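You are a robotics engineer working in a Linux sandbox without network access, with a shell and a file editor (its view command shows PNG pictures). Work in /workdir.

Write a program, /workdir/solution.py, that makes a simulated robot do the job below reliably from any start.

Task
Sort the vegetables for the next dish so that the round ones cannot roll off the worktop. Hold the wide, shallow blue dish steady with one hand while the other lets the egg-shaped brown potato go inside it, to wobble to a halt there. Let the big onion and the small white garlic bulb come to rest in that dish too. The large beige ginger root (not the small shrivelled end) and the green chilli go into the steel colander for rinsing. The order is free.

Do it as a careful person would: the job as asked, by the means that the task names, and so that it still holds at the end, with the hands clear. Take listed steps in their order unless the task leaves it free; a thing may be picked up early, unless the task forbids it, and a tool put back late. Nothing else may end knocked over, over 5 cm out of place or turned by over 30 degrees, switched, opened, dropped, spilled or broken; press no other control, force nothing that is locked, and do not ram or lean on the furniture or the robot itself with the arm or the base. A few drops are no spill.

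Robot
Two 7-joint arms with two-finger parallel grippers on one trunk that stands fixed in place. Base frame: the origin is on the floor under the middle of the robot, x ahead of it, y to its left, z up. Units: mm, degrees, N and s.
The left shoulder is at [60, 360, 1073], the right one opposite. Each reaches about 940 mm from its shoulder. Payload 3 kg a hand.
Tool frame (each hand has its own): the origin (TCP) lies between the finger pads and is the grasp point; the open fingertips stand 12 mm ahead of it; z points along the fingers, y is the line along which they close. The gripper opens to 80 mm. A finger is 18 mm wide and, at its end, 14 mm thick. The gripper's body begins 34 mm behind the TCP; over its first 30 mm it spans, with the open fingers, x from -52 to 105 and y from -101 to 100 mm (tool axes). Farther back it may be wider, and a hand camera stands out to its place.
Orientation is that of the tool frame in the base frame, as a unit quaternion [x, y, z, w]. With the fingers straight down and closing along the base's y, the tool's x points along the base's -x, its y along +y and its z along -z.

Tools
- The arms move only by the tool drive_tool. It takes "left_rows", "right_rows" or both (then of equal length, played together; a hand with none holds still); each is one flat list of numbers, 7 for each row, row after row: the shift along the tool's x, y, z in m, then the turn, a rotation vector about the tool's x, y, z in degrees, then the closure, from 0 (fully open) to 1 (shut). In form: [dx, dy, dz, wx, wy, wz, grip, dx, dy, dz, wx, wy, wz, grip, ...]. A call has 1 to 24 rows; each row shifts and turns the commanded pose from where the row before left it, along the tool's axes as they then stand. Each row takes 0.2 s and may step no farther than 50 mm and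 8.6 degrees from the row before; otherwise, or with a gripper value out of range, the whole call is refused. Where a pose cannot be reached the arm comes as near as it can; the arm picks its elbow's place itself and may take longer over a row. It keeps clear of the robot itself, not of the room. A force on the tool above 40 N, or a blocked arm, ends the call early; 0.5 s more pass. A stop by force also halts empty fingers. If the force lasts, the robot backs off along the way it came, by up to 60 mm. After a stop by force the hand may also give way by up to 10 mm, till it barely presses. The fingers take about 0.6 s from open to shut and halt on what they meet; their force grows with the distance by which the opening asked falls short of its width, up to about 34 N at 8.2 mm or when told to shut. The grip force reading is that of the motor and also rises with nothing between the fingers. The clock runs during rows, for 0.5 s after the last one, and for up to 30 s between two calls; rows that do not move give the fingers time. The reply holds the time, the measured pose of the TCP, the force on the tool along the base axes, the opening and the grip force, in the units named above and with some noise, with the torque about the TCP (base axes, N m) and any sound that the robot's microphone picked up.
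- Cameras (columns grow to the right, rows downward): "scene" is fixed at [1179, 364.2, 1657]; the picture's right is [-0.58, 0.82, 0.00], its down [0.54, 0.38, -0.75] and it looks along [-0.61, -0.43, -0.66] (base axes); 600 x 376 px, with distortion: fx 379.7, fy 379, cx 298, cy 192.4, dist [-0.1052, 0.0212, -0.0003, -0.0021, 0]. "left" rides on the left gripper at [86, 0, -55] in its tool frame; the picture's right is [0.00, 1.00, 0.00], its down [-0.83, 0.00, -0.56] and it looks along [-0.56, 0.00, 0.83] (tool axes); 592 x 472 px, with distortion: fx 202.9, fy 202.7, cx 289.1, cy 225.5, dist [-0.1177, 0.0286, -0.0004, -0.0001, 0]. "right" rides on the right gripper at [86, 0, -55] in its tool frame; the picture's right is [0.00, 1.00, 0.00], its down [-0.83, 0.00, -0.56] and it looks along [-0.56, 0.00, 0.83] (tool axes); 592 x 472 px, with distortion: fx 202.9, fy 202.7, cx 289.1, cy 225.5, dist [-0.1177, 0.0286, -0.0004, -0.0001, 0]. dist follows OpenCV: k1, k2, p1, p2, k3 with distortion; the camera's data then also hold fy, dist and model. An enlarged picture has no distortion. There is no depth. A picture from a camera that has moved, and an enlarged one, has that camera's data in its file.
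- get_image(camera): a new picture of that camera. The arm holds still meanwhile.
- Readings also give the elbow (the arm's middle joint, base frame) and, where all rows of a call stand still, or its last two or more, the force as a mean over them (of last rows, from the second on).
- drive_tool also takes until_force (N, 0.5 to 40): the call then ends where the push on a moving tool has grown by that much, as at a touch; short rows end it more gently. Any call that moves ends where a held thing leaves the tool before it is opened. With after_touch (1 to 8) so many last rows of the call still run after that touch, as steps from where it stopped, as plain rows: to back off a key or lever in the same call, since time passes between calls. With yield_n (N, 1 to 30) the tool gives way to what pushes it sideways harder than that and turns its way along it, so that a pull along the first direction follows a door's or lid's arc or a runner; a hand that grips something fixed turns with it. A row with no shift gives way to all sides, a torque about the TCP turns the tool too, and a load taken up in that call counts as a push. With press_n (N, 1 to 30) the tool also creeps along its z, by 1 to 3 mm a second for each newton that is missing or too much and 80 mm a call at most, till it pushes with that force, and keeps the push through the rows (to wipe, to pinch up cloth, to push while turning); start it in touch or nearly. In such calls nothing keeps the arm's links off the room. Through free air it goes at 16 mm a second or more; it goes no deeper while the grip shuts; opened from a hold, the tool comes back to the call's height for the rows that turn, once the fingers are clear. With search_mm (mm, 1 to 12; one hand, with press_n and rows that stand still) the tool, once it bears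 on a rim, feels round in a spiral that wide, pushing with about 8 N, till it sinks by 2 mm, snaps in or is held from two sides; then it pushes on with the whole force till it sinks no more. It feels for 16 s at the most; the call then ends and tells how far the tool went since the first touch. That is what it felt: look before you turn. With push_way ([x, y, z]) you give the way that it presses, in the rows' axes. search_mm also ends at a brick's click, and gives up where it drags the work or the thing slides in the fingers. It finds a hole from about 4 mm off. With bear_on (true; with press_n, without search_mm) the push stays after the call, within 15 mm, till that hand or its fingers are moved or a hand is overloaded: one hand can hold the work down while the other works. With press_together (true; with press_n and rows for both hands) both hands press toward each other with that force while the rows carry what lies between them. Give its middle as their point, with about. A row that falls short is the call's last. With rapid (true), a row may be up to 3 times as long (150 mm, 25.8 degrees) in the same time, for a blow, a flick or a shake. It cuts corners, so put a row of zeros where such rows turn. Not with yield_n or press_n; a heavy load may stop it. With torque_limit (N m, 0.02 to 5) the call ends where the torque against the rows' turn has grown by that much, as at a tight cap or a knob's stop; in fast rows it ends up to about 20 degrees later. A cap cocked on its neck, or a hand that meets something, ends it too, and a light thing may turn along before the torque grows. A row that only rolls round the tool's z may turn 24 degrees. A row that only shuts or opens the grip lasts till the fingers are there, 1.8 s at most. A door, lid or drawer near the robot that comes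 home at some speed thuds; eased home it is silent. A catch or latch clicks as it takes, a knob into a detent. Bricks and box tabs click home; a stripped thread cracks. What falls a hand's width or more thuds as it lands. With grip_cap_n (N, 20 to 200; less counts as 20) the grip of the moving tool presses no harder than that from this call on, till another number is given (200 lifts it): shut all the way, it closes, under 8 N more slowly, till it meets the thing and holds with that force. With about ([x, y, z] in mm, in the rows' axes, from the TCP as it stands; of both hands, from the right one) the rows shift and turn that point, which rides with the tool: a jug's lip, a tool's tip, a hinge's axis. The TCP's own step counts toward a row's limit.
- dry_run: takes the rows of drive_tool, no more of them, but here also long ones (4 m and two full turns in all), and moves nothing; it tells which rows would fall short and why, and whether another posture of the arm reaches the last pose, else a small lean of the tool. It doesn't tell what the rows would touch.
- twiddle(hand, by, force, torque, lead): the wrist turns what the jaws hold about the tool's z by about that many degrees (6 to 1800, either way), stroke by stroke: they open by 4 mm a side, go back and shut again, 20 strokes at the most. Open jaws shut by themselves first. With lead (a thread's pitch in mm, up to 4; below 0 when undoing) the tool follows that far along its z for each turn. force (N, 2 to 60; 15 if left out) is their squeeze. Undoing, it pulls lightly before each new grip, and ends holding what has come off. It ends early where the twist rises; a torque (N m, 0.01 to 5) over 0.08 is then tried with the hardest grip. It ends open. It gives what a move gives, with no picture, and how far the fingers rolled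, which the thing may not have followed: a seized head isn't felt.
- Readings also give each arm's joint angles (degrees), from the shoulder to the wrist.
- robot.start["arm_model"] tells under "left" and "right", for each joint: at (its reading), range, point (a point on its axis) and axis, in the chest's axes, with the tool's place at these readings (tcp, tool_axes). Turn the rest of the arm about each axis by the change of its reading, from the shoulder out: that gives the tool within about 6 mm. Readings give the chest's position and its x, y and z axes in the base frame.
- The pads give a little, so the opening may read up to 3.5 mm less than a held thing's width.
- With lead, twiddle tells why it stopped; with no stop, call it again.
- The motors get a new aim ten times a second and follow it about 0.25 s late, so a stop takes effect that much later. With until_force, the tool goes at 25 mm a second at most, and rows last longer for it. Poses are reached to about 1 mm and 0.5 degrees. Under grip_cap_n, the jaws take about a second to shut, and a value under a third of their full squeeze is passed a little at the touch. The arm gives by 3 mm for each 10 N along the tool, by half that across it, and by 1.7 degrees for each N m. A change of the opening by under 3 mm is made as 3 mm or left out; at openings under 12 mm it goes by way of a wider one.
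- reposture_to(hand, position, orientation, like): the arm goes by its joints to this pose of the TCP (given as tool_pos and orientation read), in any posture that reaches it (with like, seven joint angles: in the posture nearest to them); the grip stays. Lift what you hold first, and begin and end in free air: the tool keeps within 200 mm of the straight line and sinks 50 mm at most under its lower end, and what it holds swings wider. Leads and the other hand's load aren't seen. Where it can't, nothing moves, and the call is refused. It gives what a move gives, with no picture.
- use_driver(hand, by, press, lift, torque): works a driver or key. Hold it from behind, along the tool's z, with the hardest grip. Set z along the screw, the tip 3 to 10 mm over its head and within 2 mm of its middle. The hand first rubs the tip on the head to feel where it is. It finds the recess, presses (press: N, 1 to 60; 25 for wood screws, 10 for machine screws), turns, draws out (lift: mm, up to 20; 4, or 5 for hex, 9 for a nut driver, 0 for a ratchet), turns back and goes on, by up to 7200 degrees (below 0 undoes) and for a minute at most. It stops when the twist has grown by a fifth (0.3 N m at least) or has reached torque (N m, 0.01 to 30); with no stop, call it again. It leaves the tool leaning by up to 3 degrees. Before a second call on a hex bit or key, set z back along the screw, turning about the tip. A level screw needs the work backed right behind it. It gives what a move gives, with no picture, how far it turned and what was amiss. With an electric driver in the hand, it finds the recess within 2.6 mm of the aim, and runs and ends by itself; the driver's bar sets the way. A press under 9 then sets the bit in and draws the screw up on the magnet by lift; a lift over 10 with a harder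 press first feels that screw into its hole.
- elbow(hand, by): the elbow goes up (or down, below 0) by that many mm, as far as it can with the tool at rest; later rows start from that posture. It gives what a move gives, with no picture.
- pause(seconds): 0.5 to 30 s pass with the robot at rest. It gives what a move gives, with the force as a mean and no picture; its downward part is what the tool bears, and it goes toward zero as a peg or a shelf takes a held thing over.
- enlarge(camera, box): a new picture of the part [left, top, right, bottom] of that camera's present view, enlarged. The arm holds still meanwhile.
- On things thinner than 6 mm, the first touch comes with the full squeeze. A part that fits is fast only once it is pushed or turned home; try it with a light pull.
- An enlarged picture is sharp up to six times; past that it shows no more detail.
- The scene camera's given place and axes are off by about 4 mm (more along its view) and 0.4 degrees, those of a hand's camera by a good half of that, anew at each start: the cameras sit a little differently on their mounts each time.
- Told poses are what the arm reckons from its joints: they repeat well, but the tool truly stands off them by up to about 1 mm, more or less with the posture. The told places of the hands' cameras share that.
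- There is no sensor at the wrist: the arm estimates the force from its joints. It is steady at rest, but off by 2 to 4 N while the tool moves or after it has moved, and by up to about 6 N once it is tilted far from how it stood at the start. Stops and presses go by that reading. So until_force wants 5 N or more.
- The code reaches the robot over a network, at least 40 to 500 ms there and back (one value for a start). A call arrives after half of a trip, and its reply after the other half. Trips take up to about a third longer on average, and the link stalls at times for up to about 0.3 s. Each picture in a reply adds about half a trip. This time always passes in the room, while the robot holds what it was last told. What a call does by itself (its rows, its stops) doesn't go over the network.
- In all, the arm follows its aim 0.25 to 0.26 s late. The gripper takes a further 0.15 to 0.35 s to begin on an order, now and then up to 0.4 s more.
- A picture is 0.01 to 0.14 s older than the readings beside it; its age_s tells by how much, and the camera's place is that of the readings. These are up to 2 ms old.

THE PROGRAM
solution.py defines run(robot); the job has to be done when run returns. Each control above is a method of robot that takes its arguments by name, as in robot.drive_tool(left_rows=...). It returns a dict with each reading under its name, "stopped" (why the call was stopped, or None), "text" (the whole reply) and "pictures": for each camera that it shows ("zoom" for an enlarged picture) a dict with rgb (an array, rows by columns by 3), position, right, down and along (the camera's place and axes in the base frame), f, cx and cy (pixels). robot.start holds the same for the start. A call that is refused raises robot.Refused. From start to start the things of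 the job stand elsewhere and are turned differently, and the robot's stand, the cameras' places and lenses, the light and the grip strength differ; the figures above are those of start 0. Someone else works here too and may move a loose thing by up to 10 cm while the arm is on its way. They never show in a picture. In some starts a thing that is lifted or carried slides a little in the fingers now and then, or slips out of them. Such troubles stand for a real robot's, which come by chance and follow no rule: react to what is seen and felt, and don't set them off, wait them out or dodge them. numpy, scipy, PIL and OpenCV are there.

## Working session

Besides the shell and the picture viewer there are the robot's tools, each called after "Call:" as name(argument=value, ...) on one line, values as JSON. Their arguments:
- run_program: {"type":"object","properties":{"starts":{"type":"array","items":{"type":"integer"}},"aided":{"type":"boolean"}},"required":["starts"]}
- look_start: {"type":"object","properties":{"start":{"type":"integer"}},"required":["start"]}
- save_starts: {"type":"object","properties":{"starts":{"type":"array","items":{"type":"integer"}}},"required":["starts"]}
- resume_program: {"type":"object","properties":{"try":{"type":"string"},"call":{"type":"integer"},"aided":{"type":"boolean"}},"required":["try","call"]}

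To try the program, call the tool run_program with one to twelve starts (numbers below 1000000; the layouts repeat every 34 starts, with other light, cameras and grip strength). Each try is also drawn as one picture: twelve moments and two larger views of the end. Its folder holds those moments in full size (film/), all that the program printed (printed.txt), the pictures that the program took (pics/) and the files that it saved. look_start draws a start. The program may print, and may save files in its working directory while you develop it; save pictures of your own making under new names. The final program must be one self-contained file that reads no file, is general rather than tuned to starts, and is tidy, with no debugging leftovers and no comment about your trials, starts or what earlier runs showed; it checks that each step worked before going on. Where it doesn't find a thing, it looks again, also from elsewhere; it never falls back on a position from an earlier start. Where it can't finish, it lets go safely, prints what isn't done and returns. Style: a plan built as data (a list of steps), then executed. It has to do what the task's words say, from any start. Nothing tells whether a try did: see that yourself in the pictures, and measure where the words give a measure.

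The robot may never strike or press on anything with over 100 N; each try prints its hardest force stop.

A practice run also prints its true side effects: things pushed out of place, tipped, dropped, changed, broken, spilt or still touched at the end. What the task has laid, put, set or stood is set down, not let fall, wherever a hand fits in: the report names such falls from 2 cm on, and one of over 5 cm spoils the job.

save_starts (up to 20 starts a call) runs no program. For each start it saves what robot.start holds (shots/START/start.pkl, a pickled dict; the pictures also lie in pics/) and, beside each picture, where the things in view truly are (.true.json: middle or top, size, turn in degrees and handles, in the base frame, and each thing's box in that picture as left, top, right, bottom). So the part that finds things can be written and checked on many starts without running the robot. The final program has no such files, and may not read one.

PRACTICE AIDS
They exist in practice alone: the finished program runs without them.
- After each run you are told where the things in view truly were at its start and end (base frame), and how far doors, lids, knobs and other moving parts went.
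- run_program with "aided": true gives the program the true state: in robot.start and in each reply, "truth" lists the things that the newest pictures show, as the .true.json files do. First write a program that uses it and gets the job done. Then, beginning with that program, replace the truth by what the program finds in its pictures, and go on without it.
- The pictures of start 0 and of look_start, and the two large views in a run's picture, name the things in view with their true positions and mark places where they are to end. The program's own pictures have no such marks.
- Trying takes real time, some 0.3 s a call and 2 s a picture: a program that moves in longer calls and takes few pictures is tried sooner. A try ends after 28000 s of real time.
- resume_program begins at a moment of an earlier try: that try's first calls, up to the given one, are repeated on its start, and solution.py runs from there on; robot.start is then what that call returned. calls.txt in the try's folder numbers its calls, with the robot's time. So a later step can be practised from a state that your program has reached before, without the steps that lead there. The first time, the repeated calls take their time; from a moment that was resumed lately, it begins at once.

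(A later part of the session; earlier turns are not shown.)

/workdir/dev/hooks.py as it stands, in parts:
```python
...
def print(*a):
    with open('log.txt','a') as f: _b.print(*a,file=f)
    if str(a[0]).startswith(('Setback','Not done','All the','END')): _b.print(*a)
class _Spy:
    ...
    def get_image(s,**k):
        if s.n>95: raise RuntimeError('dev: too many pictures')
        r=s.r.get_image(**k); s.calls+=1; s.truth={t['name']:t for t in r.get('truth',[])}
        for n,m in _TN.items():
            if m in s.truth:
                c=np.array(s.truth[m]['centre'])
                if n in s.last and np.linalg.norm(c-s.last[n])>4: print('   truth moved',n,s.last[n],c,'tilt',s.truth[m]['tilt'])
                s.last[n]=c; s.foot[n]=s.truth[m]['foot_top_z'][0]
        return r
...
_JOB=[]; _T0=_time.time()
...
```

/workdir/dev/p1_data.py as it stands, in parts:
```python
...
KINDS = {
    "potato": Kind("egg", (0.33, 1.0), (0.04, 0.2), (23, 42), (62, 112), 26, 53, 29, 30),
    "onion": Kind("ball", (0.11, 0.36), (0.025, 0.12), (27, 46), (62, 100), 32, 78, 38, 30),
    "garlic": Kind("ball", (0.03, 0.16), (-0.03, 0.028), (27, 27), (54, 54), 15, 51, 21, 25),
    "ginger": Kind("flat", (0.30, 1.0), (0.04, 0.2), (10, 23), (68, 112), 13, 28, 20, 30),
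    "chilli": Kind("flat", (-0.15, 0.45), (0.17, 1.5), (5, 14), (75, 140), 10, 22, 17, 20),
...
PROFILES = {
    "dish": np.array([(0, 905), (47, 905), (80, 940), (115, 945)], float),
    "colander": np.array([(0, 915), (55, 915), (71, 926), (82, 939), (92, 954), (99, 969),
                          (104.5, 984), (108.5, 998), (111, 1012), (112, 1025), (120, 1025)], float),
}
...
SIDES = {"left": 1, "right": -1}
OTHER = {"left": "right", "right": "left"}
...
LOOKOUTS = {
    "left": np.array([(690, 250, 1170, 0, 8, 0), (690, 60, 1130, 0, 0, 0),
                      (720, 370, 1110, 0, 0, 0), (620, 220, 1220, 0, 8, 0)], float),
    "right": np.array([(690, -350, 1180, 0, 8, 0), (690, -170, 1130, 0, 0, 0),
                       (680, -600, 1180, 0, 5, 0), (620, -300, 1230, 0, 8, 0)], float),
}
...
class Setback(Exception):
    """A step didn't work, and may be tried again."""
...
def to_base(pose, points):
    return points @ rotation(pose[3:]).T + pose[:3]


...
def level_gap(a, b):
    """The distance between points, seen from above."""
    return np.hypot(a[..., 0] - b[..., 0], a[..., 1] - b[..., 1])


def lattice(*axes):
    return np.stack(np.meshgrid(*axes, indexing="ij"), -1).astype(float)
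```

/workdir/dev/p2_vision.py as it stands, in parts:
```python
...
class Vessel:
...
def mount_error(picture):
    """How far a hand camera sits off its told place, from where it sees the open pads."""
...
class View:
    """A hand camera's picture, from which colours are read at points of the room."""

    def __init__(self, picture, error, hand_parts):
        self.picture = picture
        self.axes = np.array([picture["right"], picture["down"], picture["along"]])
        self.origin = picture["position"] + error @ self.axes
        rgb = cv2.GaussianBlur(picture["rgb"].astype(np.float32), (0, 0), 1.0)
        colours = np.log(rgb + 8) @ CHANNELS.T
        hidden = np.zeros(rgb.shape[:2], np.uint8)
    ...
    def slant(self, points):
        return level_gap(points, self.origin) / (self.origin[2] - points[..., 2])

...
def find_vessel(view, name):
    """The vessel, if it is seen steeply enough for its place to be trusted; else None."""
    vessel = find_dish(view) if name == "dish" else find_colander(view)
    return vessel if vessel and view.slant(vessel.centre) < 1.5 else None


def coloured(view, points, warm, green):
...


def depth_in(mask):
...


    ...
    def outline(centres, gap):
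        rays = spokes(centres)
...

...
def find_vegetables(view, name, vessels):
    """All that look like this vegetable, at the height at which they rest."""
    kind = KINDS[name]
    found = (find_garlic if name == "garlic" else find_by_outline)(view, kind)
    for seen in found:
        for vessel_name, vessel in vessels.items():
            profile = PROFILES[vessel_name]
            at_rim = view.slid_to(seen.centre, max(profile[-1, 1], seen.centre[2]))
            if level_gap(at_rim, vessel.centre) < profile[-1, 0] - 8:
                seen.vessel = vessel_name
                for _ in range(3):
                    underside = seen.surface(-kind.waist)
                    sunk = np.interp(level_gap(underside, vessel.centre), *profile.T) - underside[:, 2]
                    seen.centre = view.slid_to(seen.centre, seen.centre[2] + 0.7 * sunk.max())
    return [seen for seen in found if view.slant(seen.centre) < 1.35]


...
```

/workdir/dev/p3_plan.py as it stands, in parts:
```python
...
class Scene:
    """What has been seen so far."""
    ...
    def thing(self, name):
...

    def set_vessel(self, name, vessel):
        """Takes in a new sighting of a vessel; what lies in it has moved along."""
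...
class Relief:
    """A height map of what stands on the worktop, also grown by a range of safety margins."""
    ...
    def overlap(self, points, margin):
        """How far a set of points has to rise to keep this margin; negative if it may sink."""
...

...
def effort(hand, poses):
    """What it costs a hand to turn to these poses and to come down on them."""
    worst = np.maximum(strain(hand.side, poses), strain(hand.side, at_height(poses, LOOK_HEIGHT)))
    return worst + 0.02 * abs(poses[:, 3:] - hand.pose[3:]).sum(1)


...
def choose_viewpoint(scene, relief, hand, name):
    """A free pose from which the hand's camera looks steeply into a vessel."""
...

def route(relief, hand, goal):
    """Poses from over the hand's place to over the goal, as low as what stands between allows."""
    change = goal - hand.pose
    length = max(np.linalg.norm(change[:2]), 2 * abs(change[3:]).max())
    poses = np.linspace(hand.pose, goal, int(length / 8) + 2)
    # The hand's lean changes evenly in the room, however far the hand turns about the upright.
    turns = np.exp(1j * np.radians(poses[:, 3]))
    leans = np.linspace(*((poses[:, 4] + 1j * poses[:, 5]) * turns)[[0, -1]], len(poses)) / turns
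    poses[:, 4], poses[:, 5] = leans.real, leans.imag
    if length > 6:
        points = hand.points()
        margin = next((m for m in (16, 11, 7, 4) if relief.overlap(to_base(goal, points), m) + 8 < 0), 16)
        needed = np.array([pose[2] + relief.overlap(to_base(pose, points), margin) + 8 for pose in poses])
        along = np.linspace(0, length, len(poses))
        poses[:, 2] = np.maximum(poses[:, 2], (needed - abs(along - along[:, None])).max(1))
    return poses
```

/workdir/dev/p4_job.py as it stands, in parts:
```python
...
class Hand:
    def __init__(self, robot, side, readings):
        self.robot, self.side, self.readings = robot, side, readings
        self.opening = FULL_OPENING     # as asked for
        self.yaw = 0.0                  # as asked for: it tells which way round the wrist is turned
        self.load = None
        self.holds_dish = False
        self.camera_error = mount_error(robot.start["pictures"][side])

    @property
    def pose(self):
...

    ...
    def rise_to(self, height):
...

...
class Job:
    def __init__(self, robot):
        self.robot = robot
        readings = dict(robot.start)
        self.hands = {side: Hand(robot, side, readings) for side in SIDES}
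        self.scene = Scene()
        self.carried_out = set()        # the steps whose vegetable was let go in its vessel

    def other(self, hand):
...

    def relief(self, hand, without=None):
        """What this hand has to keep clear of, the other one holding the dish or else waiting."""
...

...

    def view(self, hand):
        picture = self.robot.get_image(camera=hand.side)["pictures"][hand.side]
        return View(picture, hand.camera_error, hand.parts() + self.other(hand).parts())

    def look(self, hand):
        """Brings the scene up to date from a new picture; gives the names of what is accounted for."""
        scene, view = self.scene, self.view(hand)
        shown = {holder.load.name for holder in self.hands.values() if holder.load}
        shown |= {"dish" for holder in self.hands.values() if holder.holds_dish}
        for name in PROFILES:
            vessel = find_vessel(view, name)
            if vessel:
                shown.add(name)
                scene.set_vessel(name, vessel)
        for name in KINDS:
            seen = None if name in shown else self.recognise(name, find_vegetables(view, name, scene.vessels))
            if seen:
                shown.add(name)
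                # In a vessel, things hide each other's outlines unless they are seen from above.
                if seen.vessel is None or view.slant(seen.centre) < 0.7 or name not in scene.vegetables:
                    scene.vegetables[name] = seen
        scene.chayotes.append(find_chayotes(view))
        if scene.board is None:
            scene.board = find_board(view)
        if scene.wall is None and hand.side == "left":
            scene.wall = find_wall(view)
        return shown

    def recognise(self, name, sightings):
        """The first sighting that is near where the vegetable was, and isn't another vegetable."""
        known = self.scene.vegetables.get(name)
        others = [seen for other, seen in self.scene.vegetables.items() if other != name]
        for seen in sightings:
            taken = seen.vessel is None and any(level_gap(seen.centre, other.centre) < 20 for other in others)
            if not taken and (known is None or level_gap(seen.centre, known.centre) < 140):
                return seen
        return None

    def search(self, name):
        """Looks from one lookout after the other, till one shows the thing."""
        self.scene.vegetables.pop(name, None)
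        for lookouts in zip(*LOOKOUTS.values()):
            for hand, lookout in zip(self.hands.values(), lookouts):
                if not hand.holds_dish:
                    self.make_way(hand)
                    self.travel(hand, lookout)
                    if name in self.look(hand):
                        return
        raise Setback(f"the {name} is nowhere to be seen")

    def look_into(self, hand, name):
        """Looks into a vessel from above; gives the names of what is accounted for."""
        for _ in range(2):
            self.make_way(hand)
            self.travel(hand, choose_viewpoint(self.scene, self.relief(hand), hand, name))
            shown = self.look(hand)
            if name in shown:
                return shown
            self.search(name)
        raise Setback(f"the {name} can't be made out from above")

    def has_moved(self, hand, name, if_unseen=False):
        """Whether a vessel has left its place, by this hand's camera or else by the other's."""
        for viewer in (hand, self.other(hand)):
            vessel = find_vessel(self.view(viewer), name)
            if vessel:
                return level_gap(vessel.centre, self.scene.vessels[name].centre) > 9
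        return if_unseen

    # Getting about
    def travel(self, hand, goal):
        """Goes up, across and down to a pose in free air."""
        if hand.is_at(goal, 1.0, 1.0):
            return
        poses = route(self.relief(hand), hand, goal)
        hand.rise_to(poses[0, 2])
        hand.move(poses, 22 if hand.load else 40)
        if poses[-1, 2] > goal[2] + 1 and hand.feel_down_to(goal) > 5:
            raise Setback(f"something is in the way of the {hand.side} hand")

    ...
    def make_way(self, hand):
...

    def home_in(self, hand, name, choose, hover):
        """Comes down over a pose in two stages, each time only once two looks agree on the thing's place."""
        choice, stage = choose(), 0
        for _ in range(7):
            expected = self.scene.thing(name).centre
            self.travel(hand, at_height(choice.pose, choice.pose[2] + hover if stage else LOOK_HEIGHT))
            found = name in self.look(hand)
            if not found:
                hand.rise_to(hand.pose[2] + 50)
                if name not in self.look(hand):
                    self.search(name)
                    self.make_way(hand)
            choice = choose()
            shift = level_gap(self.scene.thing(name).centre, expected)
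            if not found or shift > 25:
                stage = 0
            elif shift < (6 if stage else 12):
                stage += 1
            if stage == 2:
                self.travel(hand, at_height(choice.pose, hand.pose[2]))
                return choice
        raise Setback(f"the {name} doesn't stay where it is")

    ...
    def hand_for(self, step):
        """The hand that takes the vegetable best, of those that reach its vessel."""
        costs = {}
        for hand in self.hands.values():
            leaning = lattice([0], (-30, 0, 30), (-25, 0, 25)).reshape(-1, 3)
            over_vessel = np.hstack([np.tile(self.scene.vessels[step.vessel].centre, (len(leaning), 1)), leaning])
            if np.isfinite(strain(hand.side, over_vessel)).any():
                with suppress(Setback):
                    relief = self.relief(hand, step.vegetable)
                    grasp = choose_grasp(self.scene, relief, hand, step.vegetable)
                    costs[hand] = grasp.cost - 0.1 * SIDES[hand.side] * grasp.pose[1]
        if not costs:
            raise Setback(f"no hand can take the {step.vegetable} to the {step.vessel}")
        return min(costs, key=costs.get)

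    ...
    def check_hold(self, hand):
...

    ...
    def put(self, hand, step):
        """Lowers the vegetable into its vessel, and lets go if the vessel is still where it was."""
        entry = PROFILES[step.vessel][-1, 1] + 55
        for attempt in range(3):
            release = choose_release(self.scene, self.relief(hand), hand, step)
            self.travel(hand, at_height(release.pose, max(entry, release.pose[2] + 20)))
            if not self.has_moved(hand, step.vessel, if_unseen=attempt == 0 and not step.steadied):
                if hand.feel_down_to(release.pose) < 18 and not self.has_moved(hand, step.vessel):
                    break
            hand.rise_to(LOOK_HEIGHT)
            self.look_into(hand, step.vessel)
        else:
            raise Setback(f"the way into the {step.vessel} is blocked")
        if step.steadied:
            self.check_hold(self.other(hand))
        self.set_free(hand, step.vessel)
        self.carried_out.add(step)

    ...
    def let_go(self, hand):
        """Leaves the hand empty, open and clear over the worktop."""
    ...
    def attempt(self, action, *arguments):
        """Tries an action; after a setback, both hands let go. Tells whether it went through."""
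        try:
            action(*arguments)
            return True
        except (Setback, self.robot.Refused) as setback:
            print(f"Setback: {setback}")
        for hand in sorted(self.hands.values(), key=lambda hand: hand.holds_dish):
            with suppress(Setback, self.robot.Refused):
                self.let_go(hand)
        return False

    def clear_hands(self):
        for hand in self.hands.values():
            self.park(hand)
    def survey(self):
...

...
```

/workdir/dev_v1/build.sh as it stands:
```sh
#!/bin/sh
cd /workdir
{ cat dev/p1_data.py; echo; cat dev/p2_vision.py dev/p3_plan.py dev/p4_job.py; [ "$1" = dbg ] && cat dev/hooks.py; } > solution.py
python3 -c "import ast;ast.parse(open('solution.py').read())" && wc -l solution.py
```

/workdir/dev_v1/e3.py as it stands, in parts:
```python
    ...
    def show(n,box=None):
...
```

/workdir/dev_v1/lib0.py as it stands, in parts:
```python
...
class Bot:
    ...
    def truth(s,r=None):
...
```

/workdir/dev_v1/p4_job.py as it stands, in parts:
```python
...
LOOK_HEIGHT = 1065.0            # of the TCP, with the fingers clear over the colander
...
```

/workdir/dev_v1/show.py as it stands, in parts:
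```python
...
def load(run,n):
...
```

View /workdir/view/o.png

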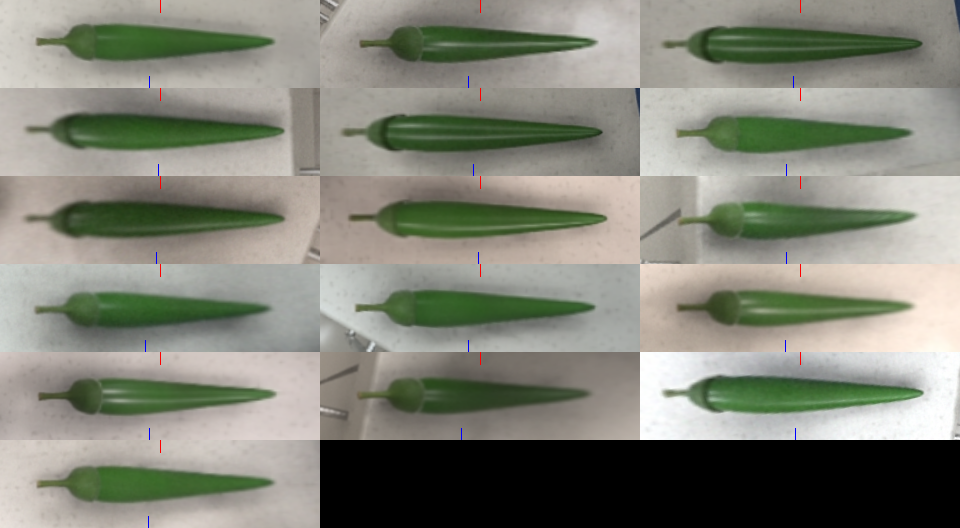

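```bash
cd /workdir; rm -rf dev_v2; mkdir dev_v2; cp dev/p?_*.py dev/hooks.py dev_v2/; python3 - <<'EOF'
import re
def sub(path, old, new):
    s=open(path).read(); assert s.count(old)==1,(path,old,s.count(old)); open(path,'w').write(s.replace(old,new))
P2,P3,P4='dev/p2_vision.py','dev/p3_plan.py','dev/p4_job.py'

# vision
sub(P2,'''"""A hand camera's picture, from which''','''"""A picture, from which''')
sub(P2,'''    return [seen for seen in found if view.slant(seen.centre) < 1.35]
''','''    mirage = "colander" if name == "garlic" else ""     # gleams on the steel look like garlic
    return [seen for seen in found if view.slant(seen.centre) < 1.35 and seen.vessel != mirage]


def peeps_out(view, kind, centre, floor):
    """Whether a patch of a vegetable's colour shows in a vessel, where others may hide its outline."""
    points = centre * (1, 1, 0) + lattice(*[np.arange(-90, 91)] * 2, [floor + kind.top / 2])[:, :, 0]
    patch = coloured(view, points, kind.warm, kind.green) & (level_gap(points, centre) < 90)
    return depth_in(patch).max() > 0.3 * kind.core[0]
''')

# planning
sub(P3,'''    return worst + 0.02 * abs(poses[:, 3:] - hand.pose[3:]).sum(1)
''','''    turn = abs(poses[:, 3:] - hand.pose[3:]).sum(1)
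    return worst + 0.01 * turn + 0.04 * np.maximum(turn - level_gap(poses, hand.pose) / 2, 0)
''')
s=open(P3).read(); s=s[:s.index('def route(')]+'''def route(relief, hand, goal, turning):
    """Poses from over the hand's place to over the goal, as low as what stands between allows.

    The hand turns between the two shares of its way that turning names.
    """
    change = goal - hand.pose
    length = max(np.linalg.norm(change[:2]), 2 * abs(change[3:]).max() / np.ptp(turning))
    gone = np.linspace(0, 1, int(length / 8) + 2)
    turned = np.interp(gone, turning, (0, 1))
    poses = hand.pose + np.hstack([np.outer(gone, change[:3]), np.outer(turned, change[3:])])
    # The hand's lean changes evenly in the room, however far the hand turns about the upright.
    yaws = np.exp(1j * np.radians(poses[:, 3]))
    leans = np.interp(turned, (0, 1), ((poses[:, 4] + 1j * poses[:, 5]) * yaws)[[0, -1]]) / yaws
    poses[:, 4], poses[:, 5] = leans.real, leans.imag
    if length > 12:
        points = hand.points()
        needed = np.array([pose[2] + relief.overlap(to_base(pose, points), 16) + 8 for pose in poses])
        poses[:, 2] = np.maximum(poses[:, 2], (needed - length * abs(gone - gone[:, None])).max(1))
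    return poses
'''
open(P3,'w').write(s)

# job
sub(P4,'''        self.camera_error = mount_error(robot.start["pictures"][side])
''','')
sub(P4,'''        self.scene = Scene()
''','''        self.mount_errors = {side: mount_error(robot.start["pictures"][side]) for side in SIDES}
        self.overview_error = None      # by how much the fixed camera misplaces the colander
        self.scene = Scene()
''')
sub(P4,'''    def view(self, hand):
        picture = self.robot.get_image(camera=hand.side)["pictures"][hand.side]
        return View(picture, hand.camera_error, hand.parts() + self.other(hand).parts())
''','''    def view(self, camera):
        picture = self.robot.get_image(camera=camera)["pictures"][camera]
        parts = [part for hand in self.hands.values() for part in hand.parts()]
        return View(picture, self.mount_errors.get(camera, np.zeros(3)), parts)
''')
sub(P4,'self.scene, self.view(hand)','self.scene, self.view(hand.side)')
sub(P4,'''        for name in KINDS:
            seen = None if name in shown else self.recognise(name, find_vegetables(view, name, scene.vessels))
            if seen:
                shown.add(name)
                # In a vessel, things hide each other's outlines unless they are seen from above.
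                if seen.vessel is None or view.slant(seen.centre) < 0.7 or name not in scene.vegetables:
                    scene.vegetables[name] = seen
''','''        shown |= {name for name in KINDS if name not in shown and self.spot(view, name)}
''')
sub(P4,'''    def recognise(self, name, sightings):
        """The first sighting that is near where the vegetable was, and isn't another vegetable."""
        known = self.scene.vegetables.get(name)
        others = [seen for other, seen in self.scene.vegetables.items() if other != name]
        for seen in sightings:
            taken = seen.vessel is None and any(level_gap(seen.centre, other.centre) < 20 for other in others)
            if not taken and (known is None or level_gap(seen.centre, known.centre) < 140):
                return seen
        return None
''','''    def spot(self, view, name):
        """Whether the view shows the vegetable near where it was; if so, its place is noted."""
        scene = self.scene
        known = scene.vegetables.get(name)
        others = [seen for other, seen in scene.vegetables.items() if other != name]
        for seen in find_vegetables(view, name, scene.vessels):
            taken = seen.vessel is None and any(level_gap(seen.centre, other.centre) < 20 for other in others)
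            if not taken and (known is None or level_gap(seen.centre, known.centre) < 140):
                # In a vessel, things hide each other's outlines unless they are seen from above.
                if known is None or known.vessel is None or seen.vessel is None or view.slant(seen.centre) < 0.7:
                    scene.vegetables[name] = seen
                return True
        if known is None or known.vessel is None:
            return False
        return peeps_out(view, KINDS[name], scene.vessels[known.vessel].centre, PROFILES[known.vessel][0, 1])
''')
sub(P4,'''        for lookouts in zip(*LOOKOUTS.values()):
            for hand, lookout in zip(self.hands.values(), lookouts):
                if not hand.holds_dish:
                    self.make_way(hand)
                    self.travel(hand, lookout)
                    if name in self.look(hand):
                        return
''','''        if any(hand.holds_dish for hand in self.hands.values()):
            raise Setback(f"the {name} is out of sight")
        for lookouts in zip(*LOOKOUTS.values()):
            for hand, lookout in zip(self.hands.values(), lookouts):
                self.make_way(hand)
                self.travel(hand, lookout)
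                if name in self.look(hand):
                    return
''')
sub(P4,'''        for _ in range(2):
            self.make_way(hand)
            self.travel(hand, choose_viewpoint(self.scene, self.relief(hand), hand, name))
            shown = self.look(hand)
''','''        for _ in range(2):
            hand.rise_to(LOOK_HEIGHT)
            if not self.other(hand).holds_dish:
                self.make_way(hand)
                self.travel(hand, choose_viewpoint(self.scene, self.relief(hand), hand, name))
            shown = self.look(hand)
''')
sub(P4,'''        for viewer in (hand, self.other(hand)):
            vessel = find_vessel(self.view(viewer), name)
            if vessel:
                return level_gap(vessel.centre, self.scene.vessels[name].centre) > 9
        return if_unseen
''','''        if self.other(hand).holds_dish:
            self.check_hold(self.other(hand))
            return False
        for camera in (hand.side, OTHER[hand.side]):
            vessel = find_vessel(self.view(camera), name)
            if vessel:
                return level_gap(vessel.centre, self.scene.vessels[name].centre) > 9
        return if_unseen

    def watch_colander(self, hand):
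        """The colander stands too high for a low hand's camera, so the fixed one checks its place."""
        known = self.scene.vessels.get("colander")
        if self.overview_error is not None and level_gap(hand.pose, known.centre) < 450:
            seen = find_colander(self.view("scene"))
            if seen and 12 < level_gap(seen.centre + self.overview_error, known.centre) < 140:
                self.scene.set_vessel("colander", Vessel(seen.centre + self.overview_error))
                raise Setback("the colander has been moved")
''')
sub(P4,'''        poses = route(self.relief(hand), hand, goal)
''','''        other, turning = self.other(hand), (0, 1)
        if other.holds_dish:
            leaving = level_gap(goal, other.pose) > level_gap(hand.pose, other.pose)
            turning = (0.5, 1) if leaving else (0, 0.5)
        poses = route(Relief(self.scene), hand, goal, turning)
''')
sub(P4,'''            choice = choose()
            shift = level_gap(self.scene.thing(name).centre, expected)
            if not found or shift > 25:
''','''            self.watch_colander(hand)
            choice = choose()
            shift = level_gap(self.scene.thing(name).centre, expected)
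            if not found or shift > 25 or abs(choice.pose - hand.pose)[3:].max() > 40:
''')
sub(P4,'''        for attempt in range(3):
            release''','''        hand.rise_to(entry)
        for attempt in range(3):
            release''')
sub(P4,'if_unseen=attempt == 0 and not step.steadied','if_unseen=attempt == 0')
sub(P4,'''            hand.rise_to(LOOK_HEIGHT)
            self.look_into(hand, step.vessel)
''','''            self.look_into(hand, step.vessel)
''')
sub(P4,'''        if step.steadied:
            self.check_hold(self.other(hand))
        self.set_free''','''        self.set_free''')
sub(P4,'''after a setback, both hands let go. Tells whether it went through."""''','''after a setback, both hands let go and look anew. Tells whether it worked."""''')
sub(P4,'''                self.let_go(hand)
        return False
''','''                self.let_go(hand)
        with suppress(Setback, self.robot.Refused):
            self.survey()
        return False
''')
sub(P4,'''        for hand in self.hands.values():
            self.look(hand)

    def review(self):
        """Looks into the dish once more, and forgets what should be there but isn't in view."""
        if "dish" in self.scene.vessels:
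            shown = self.look_into(self.hands["left" if self.scene.vessels["dish"].centre[1] > 0 else "right"], "dish")
            self.scene.vegetables = {name: seen for name, seen in self.scene.vegetables.items()
                                     if name in shown or seen.vessel != "dish"}
''','''        shown = self.look(self.hands["left"]) | self.look(self.hands["right"])
        seen = find_colander(self.view("scene")) if "colander" in shown else None
        if seen:
            self.overview_error = self.scene.vessels["colander"].centre - seen.centre

    def review(self):
        """Looks into the vessels once more, and forgets what should be there but isn't in view."""
        for vessel_name, vessel in list(self.scene.vessels.items()):
            shown = self.look_into(self.hands["left" if vessel.centre[1] > 0 else "right"], vessel_name)
            self.scene.vegetables = {name: seen for name, seen in self.scene.vegetables.items()
                                     if name in shown or seen.vessel != vessel_name}
''')
EOF
cat >> dev/hooks.py <<'EOF'
_fc=find_colander
def find_colander(v):
    r=_fc(v); j=_JOB[0]
    if v.origin[2]>1500:
        tr=j.robot.truth.get('colander'); e=j.overview_error
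        print(f'  SCENE v{j.robot.n:02d}', None if r is None else ((r.centre+(0 if e is None else e)-j.scene.vessels['colander'].centre)[:2], 'raw' if e is None else ''))
    return r
EOF
sed -i 's/if s.n>95/if s.n>150/' dev/hooks.py
dev/build.sh dbg
cat > dev/t_peep.py <<'EOF'
import sys,glob,os; sys.path.insert(0,'/workdir/dev')
exec(open('/workdir/dev/show.py').read().split("if __name__")[0])
TN={'potato':'potato','onion':'onion','garlic':'garlic bulb','ginger':'ginger root','chilli':'chilli'}
import collections
R=collections.defaultdict(list)
for run in sorted(glob.glob('/workdir/runs/'+sys.argv[1])):
    for f in sorted(glob.glob(run+'/v*.pkl')):
        v,tr,ves=load(run.split('/')[-1],f[-6:-4])
        for vn,tn,names in (('dish','serving dish',('potato','onion','garlic')),('colander','colander',('ginger','chilli'))):
            if tn not in tr: continue
            c=np.array([*tr[tn]['centre'][:2],PROFILES[vn][-1,1]])
            if v.slant(c)>0.7 or not find_vessel(v,vn): continue
            for n in names:
                k=KINDS[n]; t=tr.get(TN[n]); inside=t is not None and level_gap(np.array(t['centre']),c)<100
                if inside and t['centre'][2]>990: continue
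                pts=c*(1,1,0)+lattice(*[np.arange(-90,91)]*2,[PROFILES[vn][0,1]+k.top/2])[:,:,0]
                d=depth_in(coloured(v,pts,k.warm,k.green)&(level_gap(pts,c)<90)).max()/k.core[0]
                R[n,inside].append((round(float(d),2),run[-7:]+'/'+f[-6:-4]))
for k in sorted(R):
    s=sorted(R[k],reverse=not k[1]); print(k,len(s),s[:9])
EOF
python3 dev/t_peep.py '01[23]*'
```

```text
1325 solution.py
('chilli', np.False_) 6 [(0.0, 'start15/02'), (0.0, 'start14/02'), (0.0, 'start12/02'), (0.0, '_start8/02'), (0.0, '_start5/02'), (0.0, '_start3/02')]
('chilli', np.True_) 70 [(0.8, '_start9/18'), (0.8, '_start9/19'), (0.89, '_start6/15'), (0.89, '_start6/18'), (0.89, 'start13/15'), (0.89, 'start13/16'), (0.89, 'start15/44'), (0.89, 'start15/46'), (1.0, 'start10/15')]
('garlic', np.False_) 15 [(0.04, '_start7/26'), (0.04, '_start7/25'), (0.04, '_start6/31'), (0.04, '_start6/30'), (0.04, '_start5/25'), (0.04, '_start5/24'), (0.04, '_start3/30'), (0.04, '_start3/29'), (0.0, 'start12/19')]
('garlic', np.True_) 90 [(0.0, '_start5/36'), (0.0, '_start7/36'), (0.04, '_start5/37'), (0.04, '_start9/41'), (0.04, '_start9/42'), (0.04, 'start12/42'), (0.04, 'start12/43'), (0.2, 'start10/35'), (0.25, 'start10/36')]
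('ginger', np.False_) 35 [(0.28, 'start10/05'), (0.0, 'start15/15'), (0.0, 'start15/11'), (0.0, 'start15/10'), (0.0, 'start15/06'), (0.0, 'start15/02'), (0.0, 'start14/09'), (0.0, 'start14/08'), (0.0, 'start14/02')]
('ginger', np.True_) 42 [(1.75, '_start5/15'), (1.79, '_start5/16'), (1.8, '_start3/18'), (1.8, 'start15/21'), (1.81, 'start15/22'), (1.84, '_start9/18'), (1.84, '_start9/19'), (1.84, 'start13/15'), (1.87, '_start3/15')]
('onion', np.False_) 56 [(0.04, 'start15/40'), (0.04, 'start15/39'), (0.04, 'start14/34'), (0.04, 'start14/33'), (0.04, 'start13/34'), (0.04, 'start13/33'), (0.04, 'start12/39'), (0.04, 'start12/38'), (0.04, 'start11/42')]
('onion', np.True_) 42 [(0.0, '_start5/37'), (0.0, '_start9/42'), (0.0, 'start12/43'), (0.04, '_start6/44'), (0.04, '_start8/42'), (0.04, 'start10/36'), (0.75, '_start5/39'), (1.18, 'start15/49'), (1.19, '_start8/45')]
('potato', np.False_) 21 [(0.0, 'start15/29'), (0.0, 'start15/28'), (0.0, 'start14/23'), (0.0, 'start14/22'), (0.0, 'start13/23'), (0.0, 'start13/22'), (0.0, 'start12/28'), (0.0, 'start12/27'), (0.0, 'start12/19')]
('potato', np.True_) 84 [(0.0, '_start5/23'), (0.09, '_start7/36'), (0.28, 'start14/37'), (0.41, '_start8/41'), (0.49, '_start8/42'), (1.0, '_start5/36'), (1.0, '_start5/37'), (1.01, 'start12/42'), (1.02, 'start12/43')]
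```

```bash
cd /workdir; sed -i "s|        v,tr,ves=load(run.split('/')\[-1\],f\[-6:-4\])|        if len(pickle.load(open(f,'rb'))[2])!=18: continue\n        v,tr,ves=load(run.split('/')[-1],f[-6:-4])|" dev/t_peep.py; python3 dev/t_peep.py '01[23]*' | grep True; wc -l dev/p?_*.py
```

```text
('chilli', np.True_) 57 [(0.8, '_start9/18'), (0.8, '_start9/19'), (0.89, '_start6/15'), (0.89, '_start6/18'), (0.89, 'start13/15'), (0.89, 'start13/16'), (1.0, 'start10/15'), (1.0, 'start10/16'), (1.2, '_start5/15')]
('garlic', np.True_) 76 [(0.41, '_start8/45'), (0.41, 'start14/40'), (0.41, 'start14/41'), (0.41, 'start14/44'), (0.42, 'start11/51'), (0.42, 'start14/39'), (0.43, '_start9/43'), (0.43, '_start9/44'), (0.46, '_start9/45')]
('ginger', np.True_) 32 [(1.75, '_start5/15'), (1.79, '_start5/16'), (1.8, '_start3/18'), (1.8, 'start15/21'), (1.81, 'start15/22'), (1.84, '_start9/18'), (1.84, '_start9/19'), (1.84, 'start13/15'), (1.87, '_start3/15')]
('onion', np.True_) 36 [(0.75, '_start5/39'), (1.18, 'start15/49'), (1.19, '_start8/45'), (1.19, 'start15/47'), (1.19, 'start15/48'), (1.21, 'start11/50'), (1.21, 'start11/51'), (1.22, 'start11/49'), (1.27, '_start6/45')]
('potato', np.True_) 68 [(1.08, '_start3/43'), (1.1, '_start7/38'), (1.1, '_start7/39'), (1.17, '_start3/44'), (1.18, '_start7/42'), (1.19, '_start5/42'), (1.21, '_start5/38'), (1.21, '_start5/39'), (1.22, '_start7/33')]
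  184 dev/p1_data.py
  339 dev/p2_vision.py
  265 dev/p3_plan.py
  456 dev/p4_job.py
 1244 total
```

Call:
run_program(starts=[16,17,18,19], aided=true)

```text
start 16: the program ran to its end; ended at 421 s after 297 calls; force stops 0; side effects: none; picture: runs/014_start16/film.png
truly, at the start (base frame, mm): potato middle [558.0, 331.0, 926.0], turned -89.0 degrees; serving dish middle [640.0, -50.0, 922.0], turned -90.0 degrees; onion middle [664.0, 385.0, 939.0], turned -145.0 degrees; garlic bulb middle [661.0, 239.0, 926.0], turned 93.0 degrees; ginger root middle [701.0, -242.0, 914.0], turned 103.0 degrees; colander middle [630.0, -480.0, 962.0], turned -90.0 degrees; chilli middle [618.0, -240.0, 911.0], turned -103.0 degrees; left burner knob middle [827.0, -230.0, 917.0], turned to 0.0 degrees (shut 0.0, open 170.0); middle burner knob middle [827.0, -350.0, 917.0], turned to 0.0 degrees (shut 0.0, open 170.0)
truly, at the end (base frame, mm): potato middle [665.0, -47.0, 935.0], turned -80.0 degrees; serving dish middle [640.0, -52.0, 922.0], turned -90.0 degrees; onion middle [621.0, -103.0, 971.0], turned 80.0 degrees; garlic bulb middle [610.0, -57.0, 932.0], turned 106.0 degrees; ginger root middle [685.0, -339.0, 914.0], turned 99.0 degrees; colander middle [630.0, -480.0, 962.0], turned -90.0 degrees; chilli middle [631.0, -475.0, 932.0], turned -150.0 degrees; middle burner knob middle [827.0, -350.0, 917.0], turned to 0.0 degrees (shut 0.0, open 170.0); whole chayote middle [890.0, 170.0, 952.0], turned -150.0 degrees; left burner knob middle [827.0, -230.0, 917.0], turned to 0.0 degrees (shut 0.0, open 170.0); whole chayote middle [950.0, 290.0, 955.0], turned -65.0 degrees; kitchen scale tare button middle [845.0, 443.0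, 919.0], slid to -0.0 (shut 0.0, open 2.0); wooden board middle [930.0, 215.0, 911.0], turned -88.0 degrees; red silicone spatula middle [943.0, -449.0, 912.0], turned -82.0 degrees; kitchen scale middle [930.0, 500.0, 909.0], turned -89.0 degrees; turner middle [940.0, -15.0, 910.0], turned 0.0 degrees
truly, parts that move: left burner knob turns from 0 (shut) to 170 (open) degrees: 0 at the start, 0 to 0 on the way, 0 at the end; middle burner knob turns from 0 (shut) to 170 (open) degrees: 0 at the start, 0 to 0 on the way, 0 at the end; kitchen scale tare button slides from 0 (shut) to 2 (open) mm: -0 at the start, -0 to -0 on the way, -0 at the end; right burner knob turns from 0 (shut) to 170 (open) degrees: 0 at the start, 0 to 0 on the way, 0 at the end; store cupboard door turns from 0 (shut) to 108 (open) degrees: 0 at the start, 0 to 0 on the way, 0 at the end
Setback: the fingers didn't close on the ginger as they should
Setback: the ginger doesn't stay where it is
Setback: the ginger doesn't stay where it is
Setback: the ginger doesn't stay where it is
Setback: the ginger doesn't stay where it is
Setback: the ginger doesn't stay where it is
Not done: the ginger isn't in the colander.
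END potato r25 z935 garlic r30 z932 onion r54 z971

start 17: the program ran to its end; ended at 266 s after 151 calls; force stops 0; side effects: none; picture: runs/014_start17/film.png
truly, at the start (base frame, mm): potato middle [560.0, 154.0, 926.0], turned 165.0 degrees; serving dish middle [640.0, -50.0, 922.0], turned -90.0 degrees; onion middle [724.0, 202.0, 939.0], turned 176.0 degrees; garlic bulb middle [640.0, 344.0, 926.0], turned -179.0 degrees; ginger root middle [679.0, -258.0, 914.0], turned -74.0 degrees; colander middle [630.0, -480.0, 962.0], turned -90.0 degrees; chilli middle [560.0, -240.0, 911.0], turned -90.0 degrees
truly, at the end (base frame, mm): potato middle [665.0, -44.0, 933.0], turned 107.0 degrees; serving dish middle [640.0, -52.0, 922.0], turned -90.0 degrees; onion middle [606.0, -15.0, 970.0], turned 136.0 degrees; garlic bulb middle [611.0, -64.0, 932.0], turned 154.0 degrees; ginger root middle [635.0, -462.0, 943.0], turned -7.0 degrees; colander middle [630.0, -480.0, 962.0], turned -90.0 degrees; chilli middle [626.0, -480.0, 933.0], turned -73.0 degrees; middle burner knob middle [827.0, -350.0, 917.0], turned to 0.0 degrees (shut 0.0, open 170.0); whole chayote middle [890.0, 171.0, 952.0], turned -150.0 degrees; left burner knob middle [827.0, -230.0, 917.0], turned to 0.0 degrees (shut 0.0, open 170.0); whole chayote middle [950.0, 290.0, 955.0], turned -65.0 degrees; kitchen scale tare button middle [845.0, 444.0, 919.0], slid to -0.0 (shut 0.0, open 2.0); wooden board middle [930.0, 215.0, 911.0], turned -88.0 degrees; red silicone spatula middle [943.0, -449.0, 912.0], turned -82.0 degrees; kitchen scale middle [930.0, 500.0, 909.0], turned -89.0 degrees; turner middle [940.0, -15.0, 910.0], turned 0.0 degrees
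truly, parts that move: middle burner knob turns from 0 (shut) to 170 (open) degrees: 0 at the start, 0 to 0 on the way, 0 at the end; left burner knob turns from 0 (shut) to 170 (open) degrees: 0 at the start, 0 to 0 on the way, 0 at the end; kitchen scale tare button slides from 0 (shut) to 2 (open) mm: -0 at the start, -0 to -0 on the way, -0 at the end; store cupboard door turns from 0 (shut) to 108 (open) degrees: 0 at the start, 0 to 0 on the way, 0 at the end; right burner knob turns from 0 (shut) to 170 (open) degrees: 0 at the start, 0 to 0 on the way, 0 at the end
All the vegetables are sorted.
END potato r26 z933 garlic r31 z932 onion r50 z970

start 18: the program ran to its end; ended at 260 s after 150 calls; force stops 0; side effects: none; picture: runs/014_start18/film.png
truly, at the start (base frame, mm): potato middle [609.0, 413.0, 926.0], turned -81.0 degrees; serving dish middle [680.0, -25.0, 922.0], turned 174.0 degrees; onion middle [628.0, 237.0, 939.0], turned 136.0 degrees; garlic bulb middle [793.0, 312.0, 926.0], turned 141.0 degrees; ginger root middle [763.0, -260.0, 914.0], turned 155.0 degrees; colander middle [680.0, -480.0, 962.0], turned -90.0 degrees; chilli middle [639.0, -249.0, 911.0], turned -70.0 degrees
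truly, at the end (base frame, mm): potato middle [702.0, -12.0, 934.0], turned -58.0 degrees; serving dish middle [680.0, -28.0, 922.0], turned 174.0 degrees; onion middle [678.0, -72.0, 959.0], turned 40.0 degrees; garlic bulb middle [650.0, -35.0, 933.0], turned 117.0 degrees; ginger root middle [670.0, -487.0, 942.0], turned -145.0 degrees; colander middle [680.0, -480.0, 962.0], turned -90.0 degrees; chilli middle [691.0, -492.0, 933.0], turned 38.0 degrees; middle burner knob middle [877.0, -350.0, 917.0], turned to 0.0 degrees (shut 0.0, open 170.0); whole chayote middle [940.0, 170.0, 952.0], turned -150.0 degrees; left burner knob middle [877.0, -230.0, 917.0], turned to 0.0 degrees (shut 0.0, open 170.0); kitchen scale tare button middle [895.0, 443.0, 919.0], slid to -0.0 (shut 0.0, open 2.0); whole chayote middle [1000.0, 290.0, 955.0], turned -65.0 degrees; wooden board middle [980.0, 215.0, 911.0], turned -88.0 degrees; red silicone spatula middle [993.0, -449.0, 912.0], turned -82.0 degrees
truly, parts that move: middle burner knob turns from 0 (shut) to 170 (open) degrees: 0 at the start, 0 to 0 on the way, 0 at the end; left burner knob turns from 0 (shut) to 170 (open) degrees: 0 at the start, 0 to 0 on the way, 0 at the end; kitchen scale tare button slides from 0 (shut) to 2 (open) mm: -0 at the start, -0 to -0 on the way, -0 at the end; store cupboard door turns from 0 (shut) to 108 (open) degrees: 0 at the start, 0 to 0 on the way, 0 at the end; right burner knob turns from 0 (shut) to 170 (open) degrees: 0 at the start, 0 to 0 on the way, 0 at the end
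All the vegetables are sorted.
END potato r27 z934 garlic r31 z933 onion r44 z959

start 19: the program ran to its end; ended at 255 s after 151 calls; force stops 0; side effects: none; picture: runs/014_start19/film.png
truly, at the start (base frame, mm): potato middle [576.0, 242.0, 926.0], turned -107.0 degrees; serving dish middle [640.0, -50.0, 922.0], turned -90.0 degrees; onion middle [685.0, 321.0, 939.0], turned 55.0 degrees; garlic bulb middle [599.0, 141.0, 926.0], turned 164.0 degrees; ginger root middle [672.0, -256.0, 914.0], turned -96.0 degrees; colander middle [608.0, -529.0, 962.0], turned 91.0 degrees; chilli middle [543.0, -258.0, 911.0], turned 61.0 degrees; left burner knob middle [827.0, -230.0, 917.0], turned to 0.0 degrees (shut 0.0, open 170.0); middle burner knob middle [827.0, -350.0, 917.0], turned to 0.0 degrees (shut 0.0, open 170.0)
truly, at the end (base frame, mm): potato middle [655.0, -20.0, 941.0], turned -150.0 degrees; serving dish middle [640.0, -52.0, 922.0], turned -90.0 degrees; onion middle [659.0, -81.0, 948.0], turned -22.0 degrees; garlic bulb middle [607.0, -67.0, 936.0], turned -144.0 degrees; ginger root middle [595.0, -533.0, 943.0], turned -94.0 degrees; colander middle [608.0, -529.0, 962.0], turned 91.0 degrees; chilli middle [609.0, -530.0, 933.0], turned 79.0 degrees; middle burner knob middle [827.0, -350.0, 917.0], turned to 0.0 degrees (shut 0.0, open 170.0); whole chayote middle [890.0, 171.0, 952.0], turned -150.0 degrees; left burner knob middle [827.0, -230.0, 917.0], turned to 0.0 degrees (shut 0.0, open 170.0); whole chayote middle [950.0, 290.0, 955.0], turned -65.0 degrees; kitchen scale tare button middle [845.0, 444.0, 919.0], slid to -0.0 (shut 0.0, open 2.0); wooden board middle [930.0, 215.0, 911.0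], turned -88.0 degrees; red silicone spatula middle [943.0, -449.0, 912.0], turned -82.0 degrees; kitchen scale middle [930.0, 500.0, 909.0], turned -89.0 degrees; turner middle [940.0, -15.0, 910.0], turned 0.0 degrees
truly, parts that move: left burner knob turns from 0 (shut) to 170 (open) degrees: 0 at the start, 0 to 0 on the way, 0 at the end; middle burner knob turns from 0 (shut) to 170 (open) degrees: 0 at the start, 0 to 0 on the way, 0 at the end; kitchen scale tare button slides from 0 (shut) to 2 (open) mm: -0 at the start, -0 to -0 on the way, -0 at the end; store cupboard door turns from 0 (shut) to 108 (open) degrees: 0 at the start, 0 to 0 on the way, 0 at the end; right burner knob turns from 0 (shut) to 170 (open) degrees: 0 at the start, 0 to 0 on the way, 0 at the end
All the vegetables are sorted.
END potato r35 z941 garlic r36 z936 onion r35 z948
```

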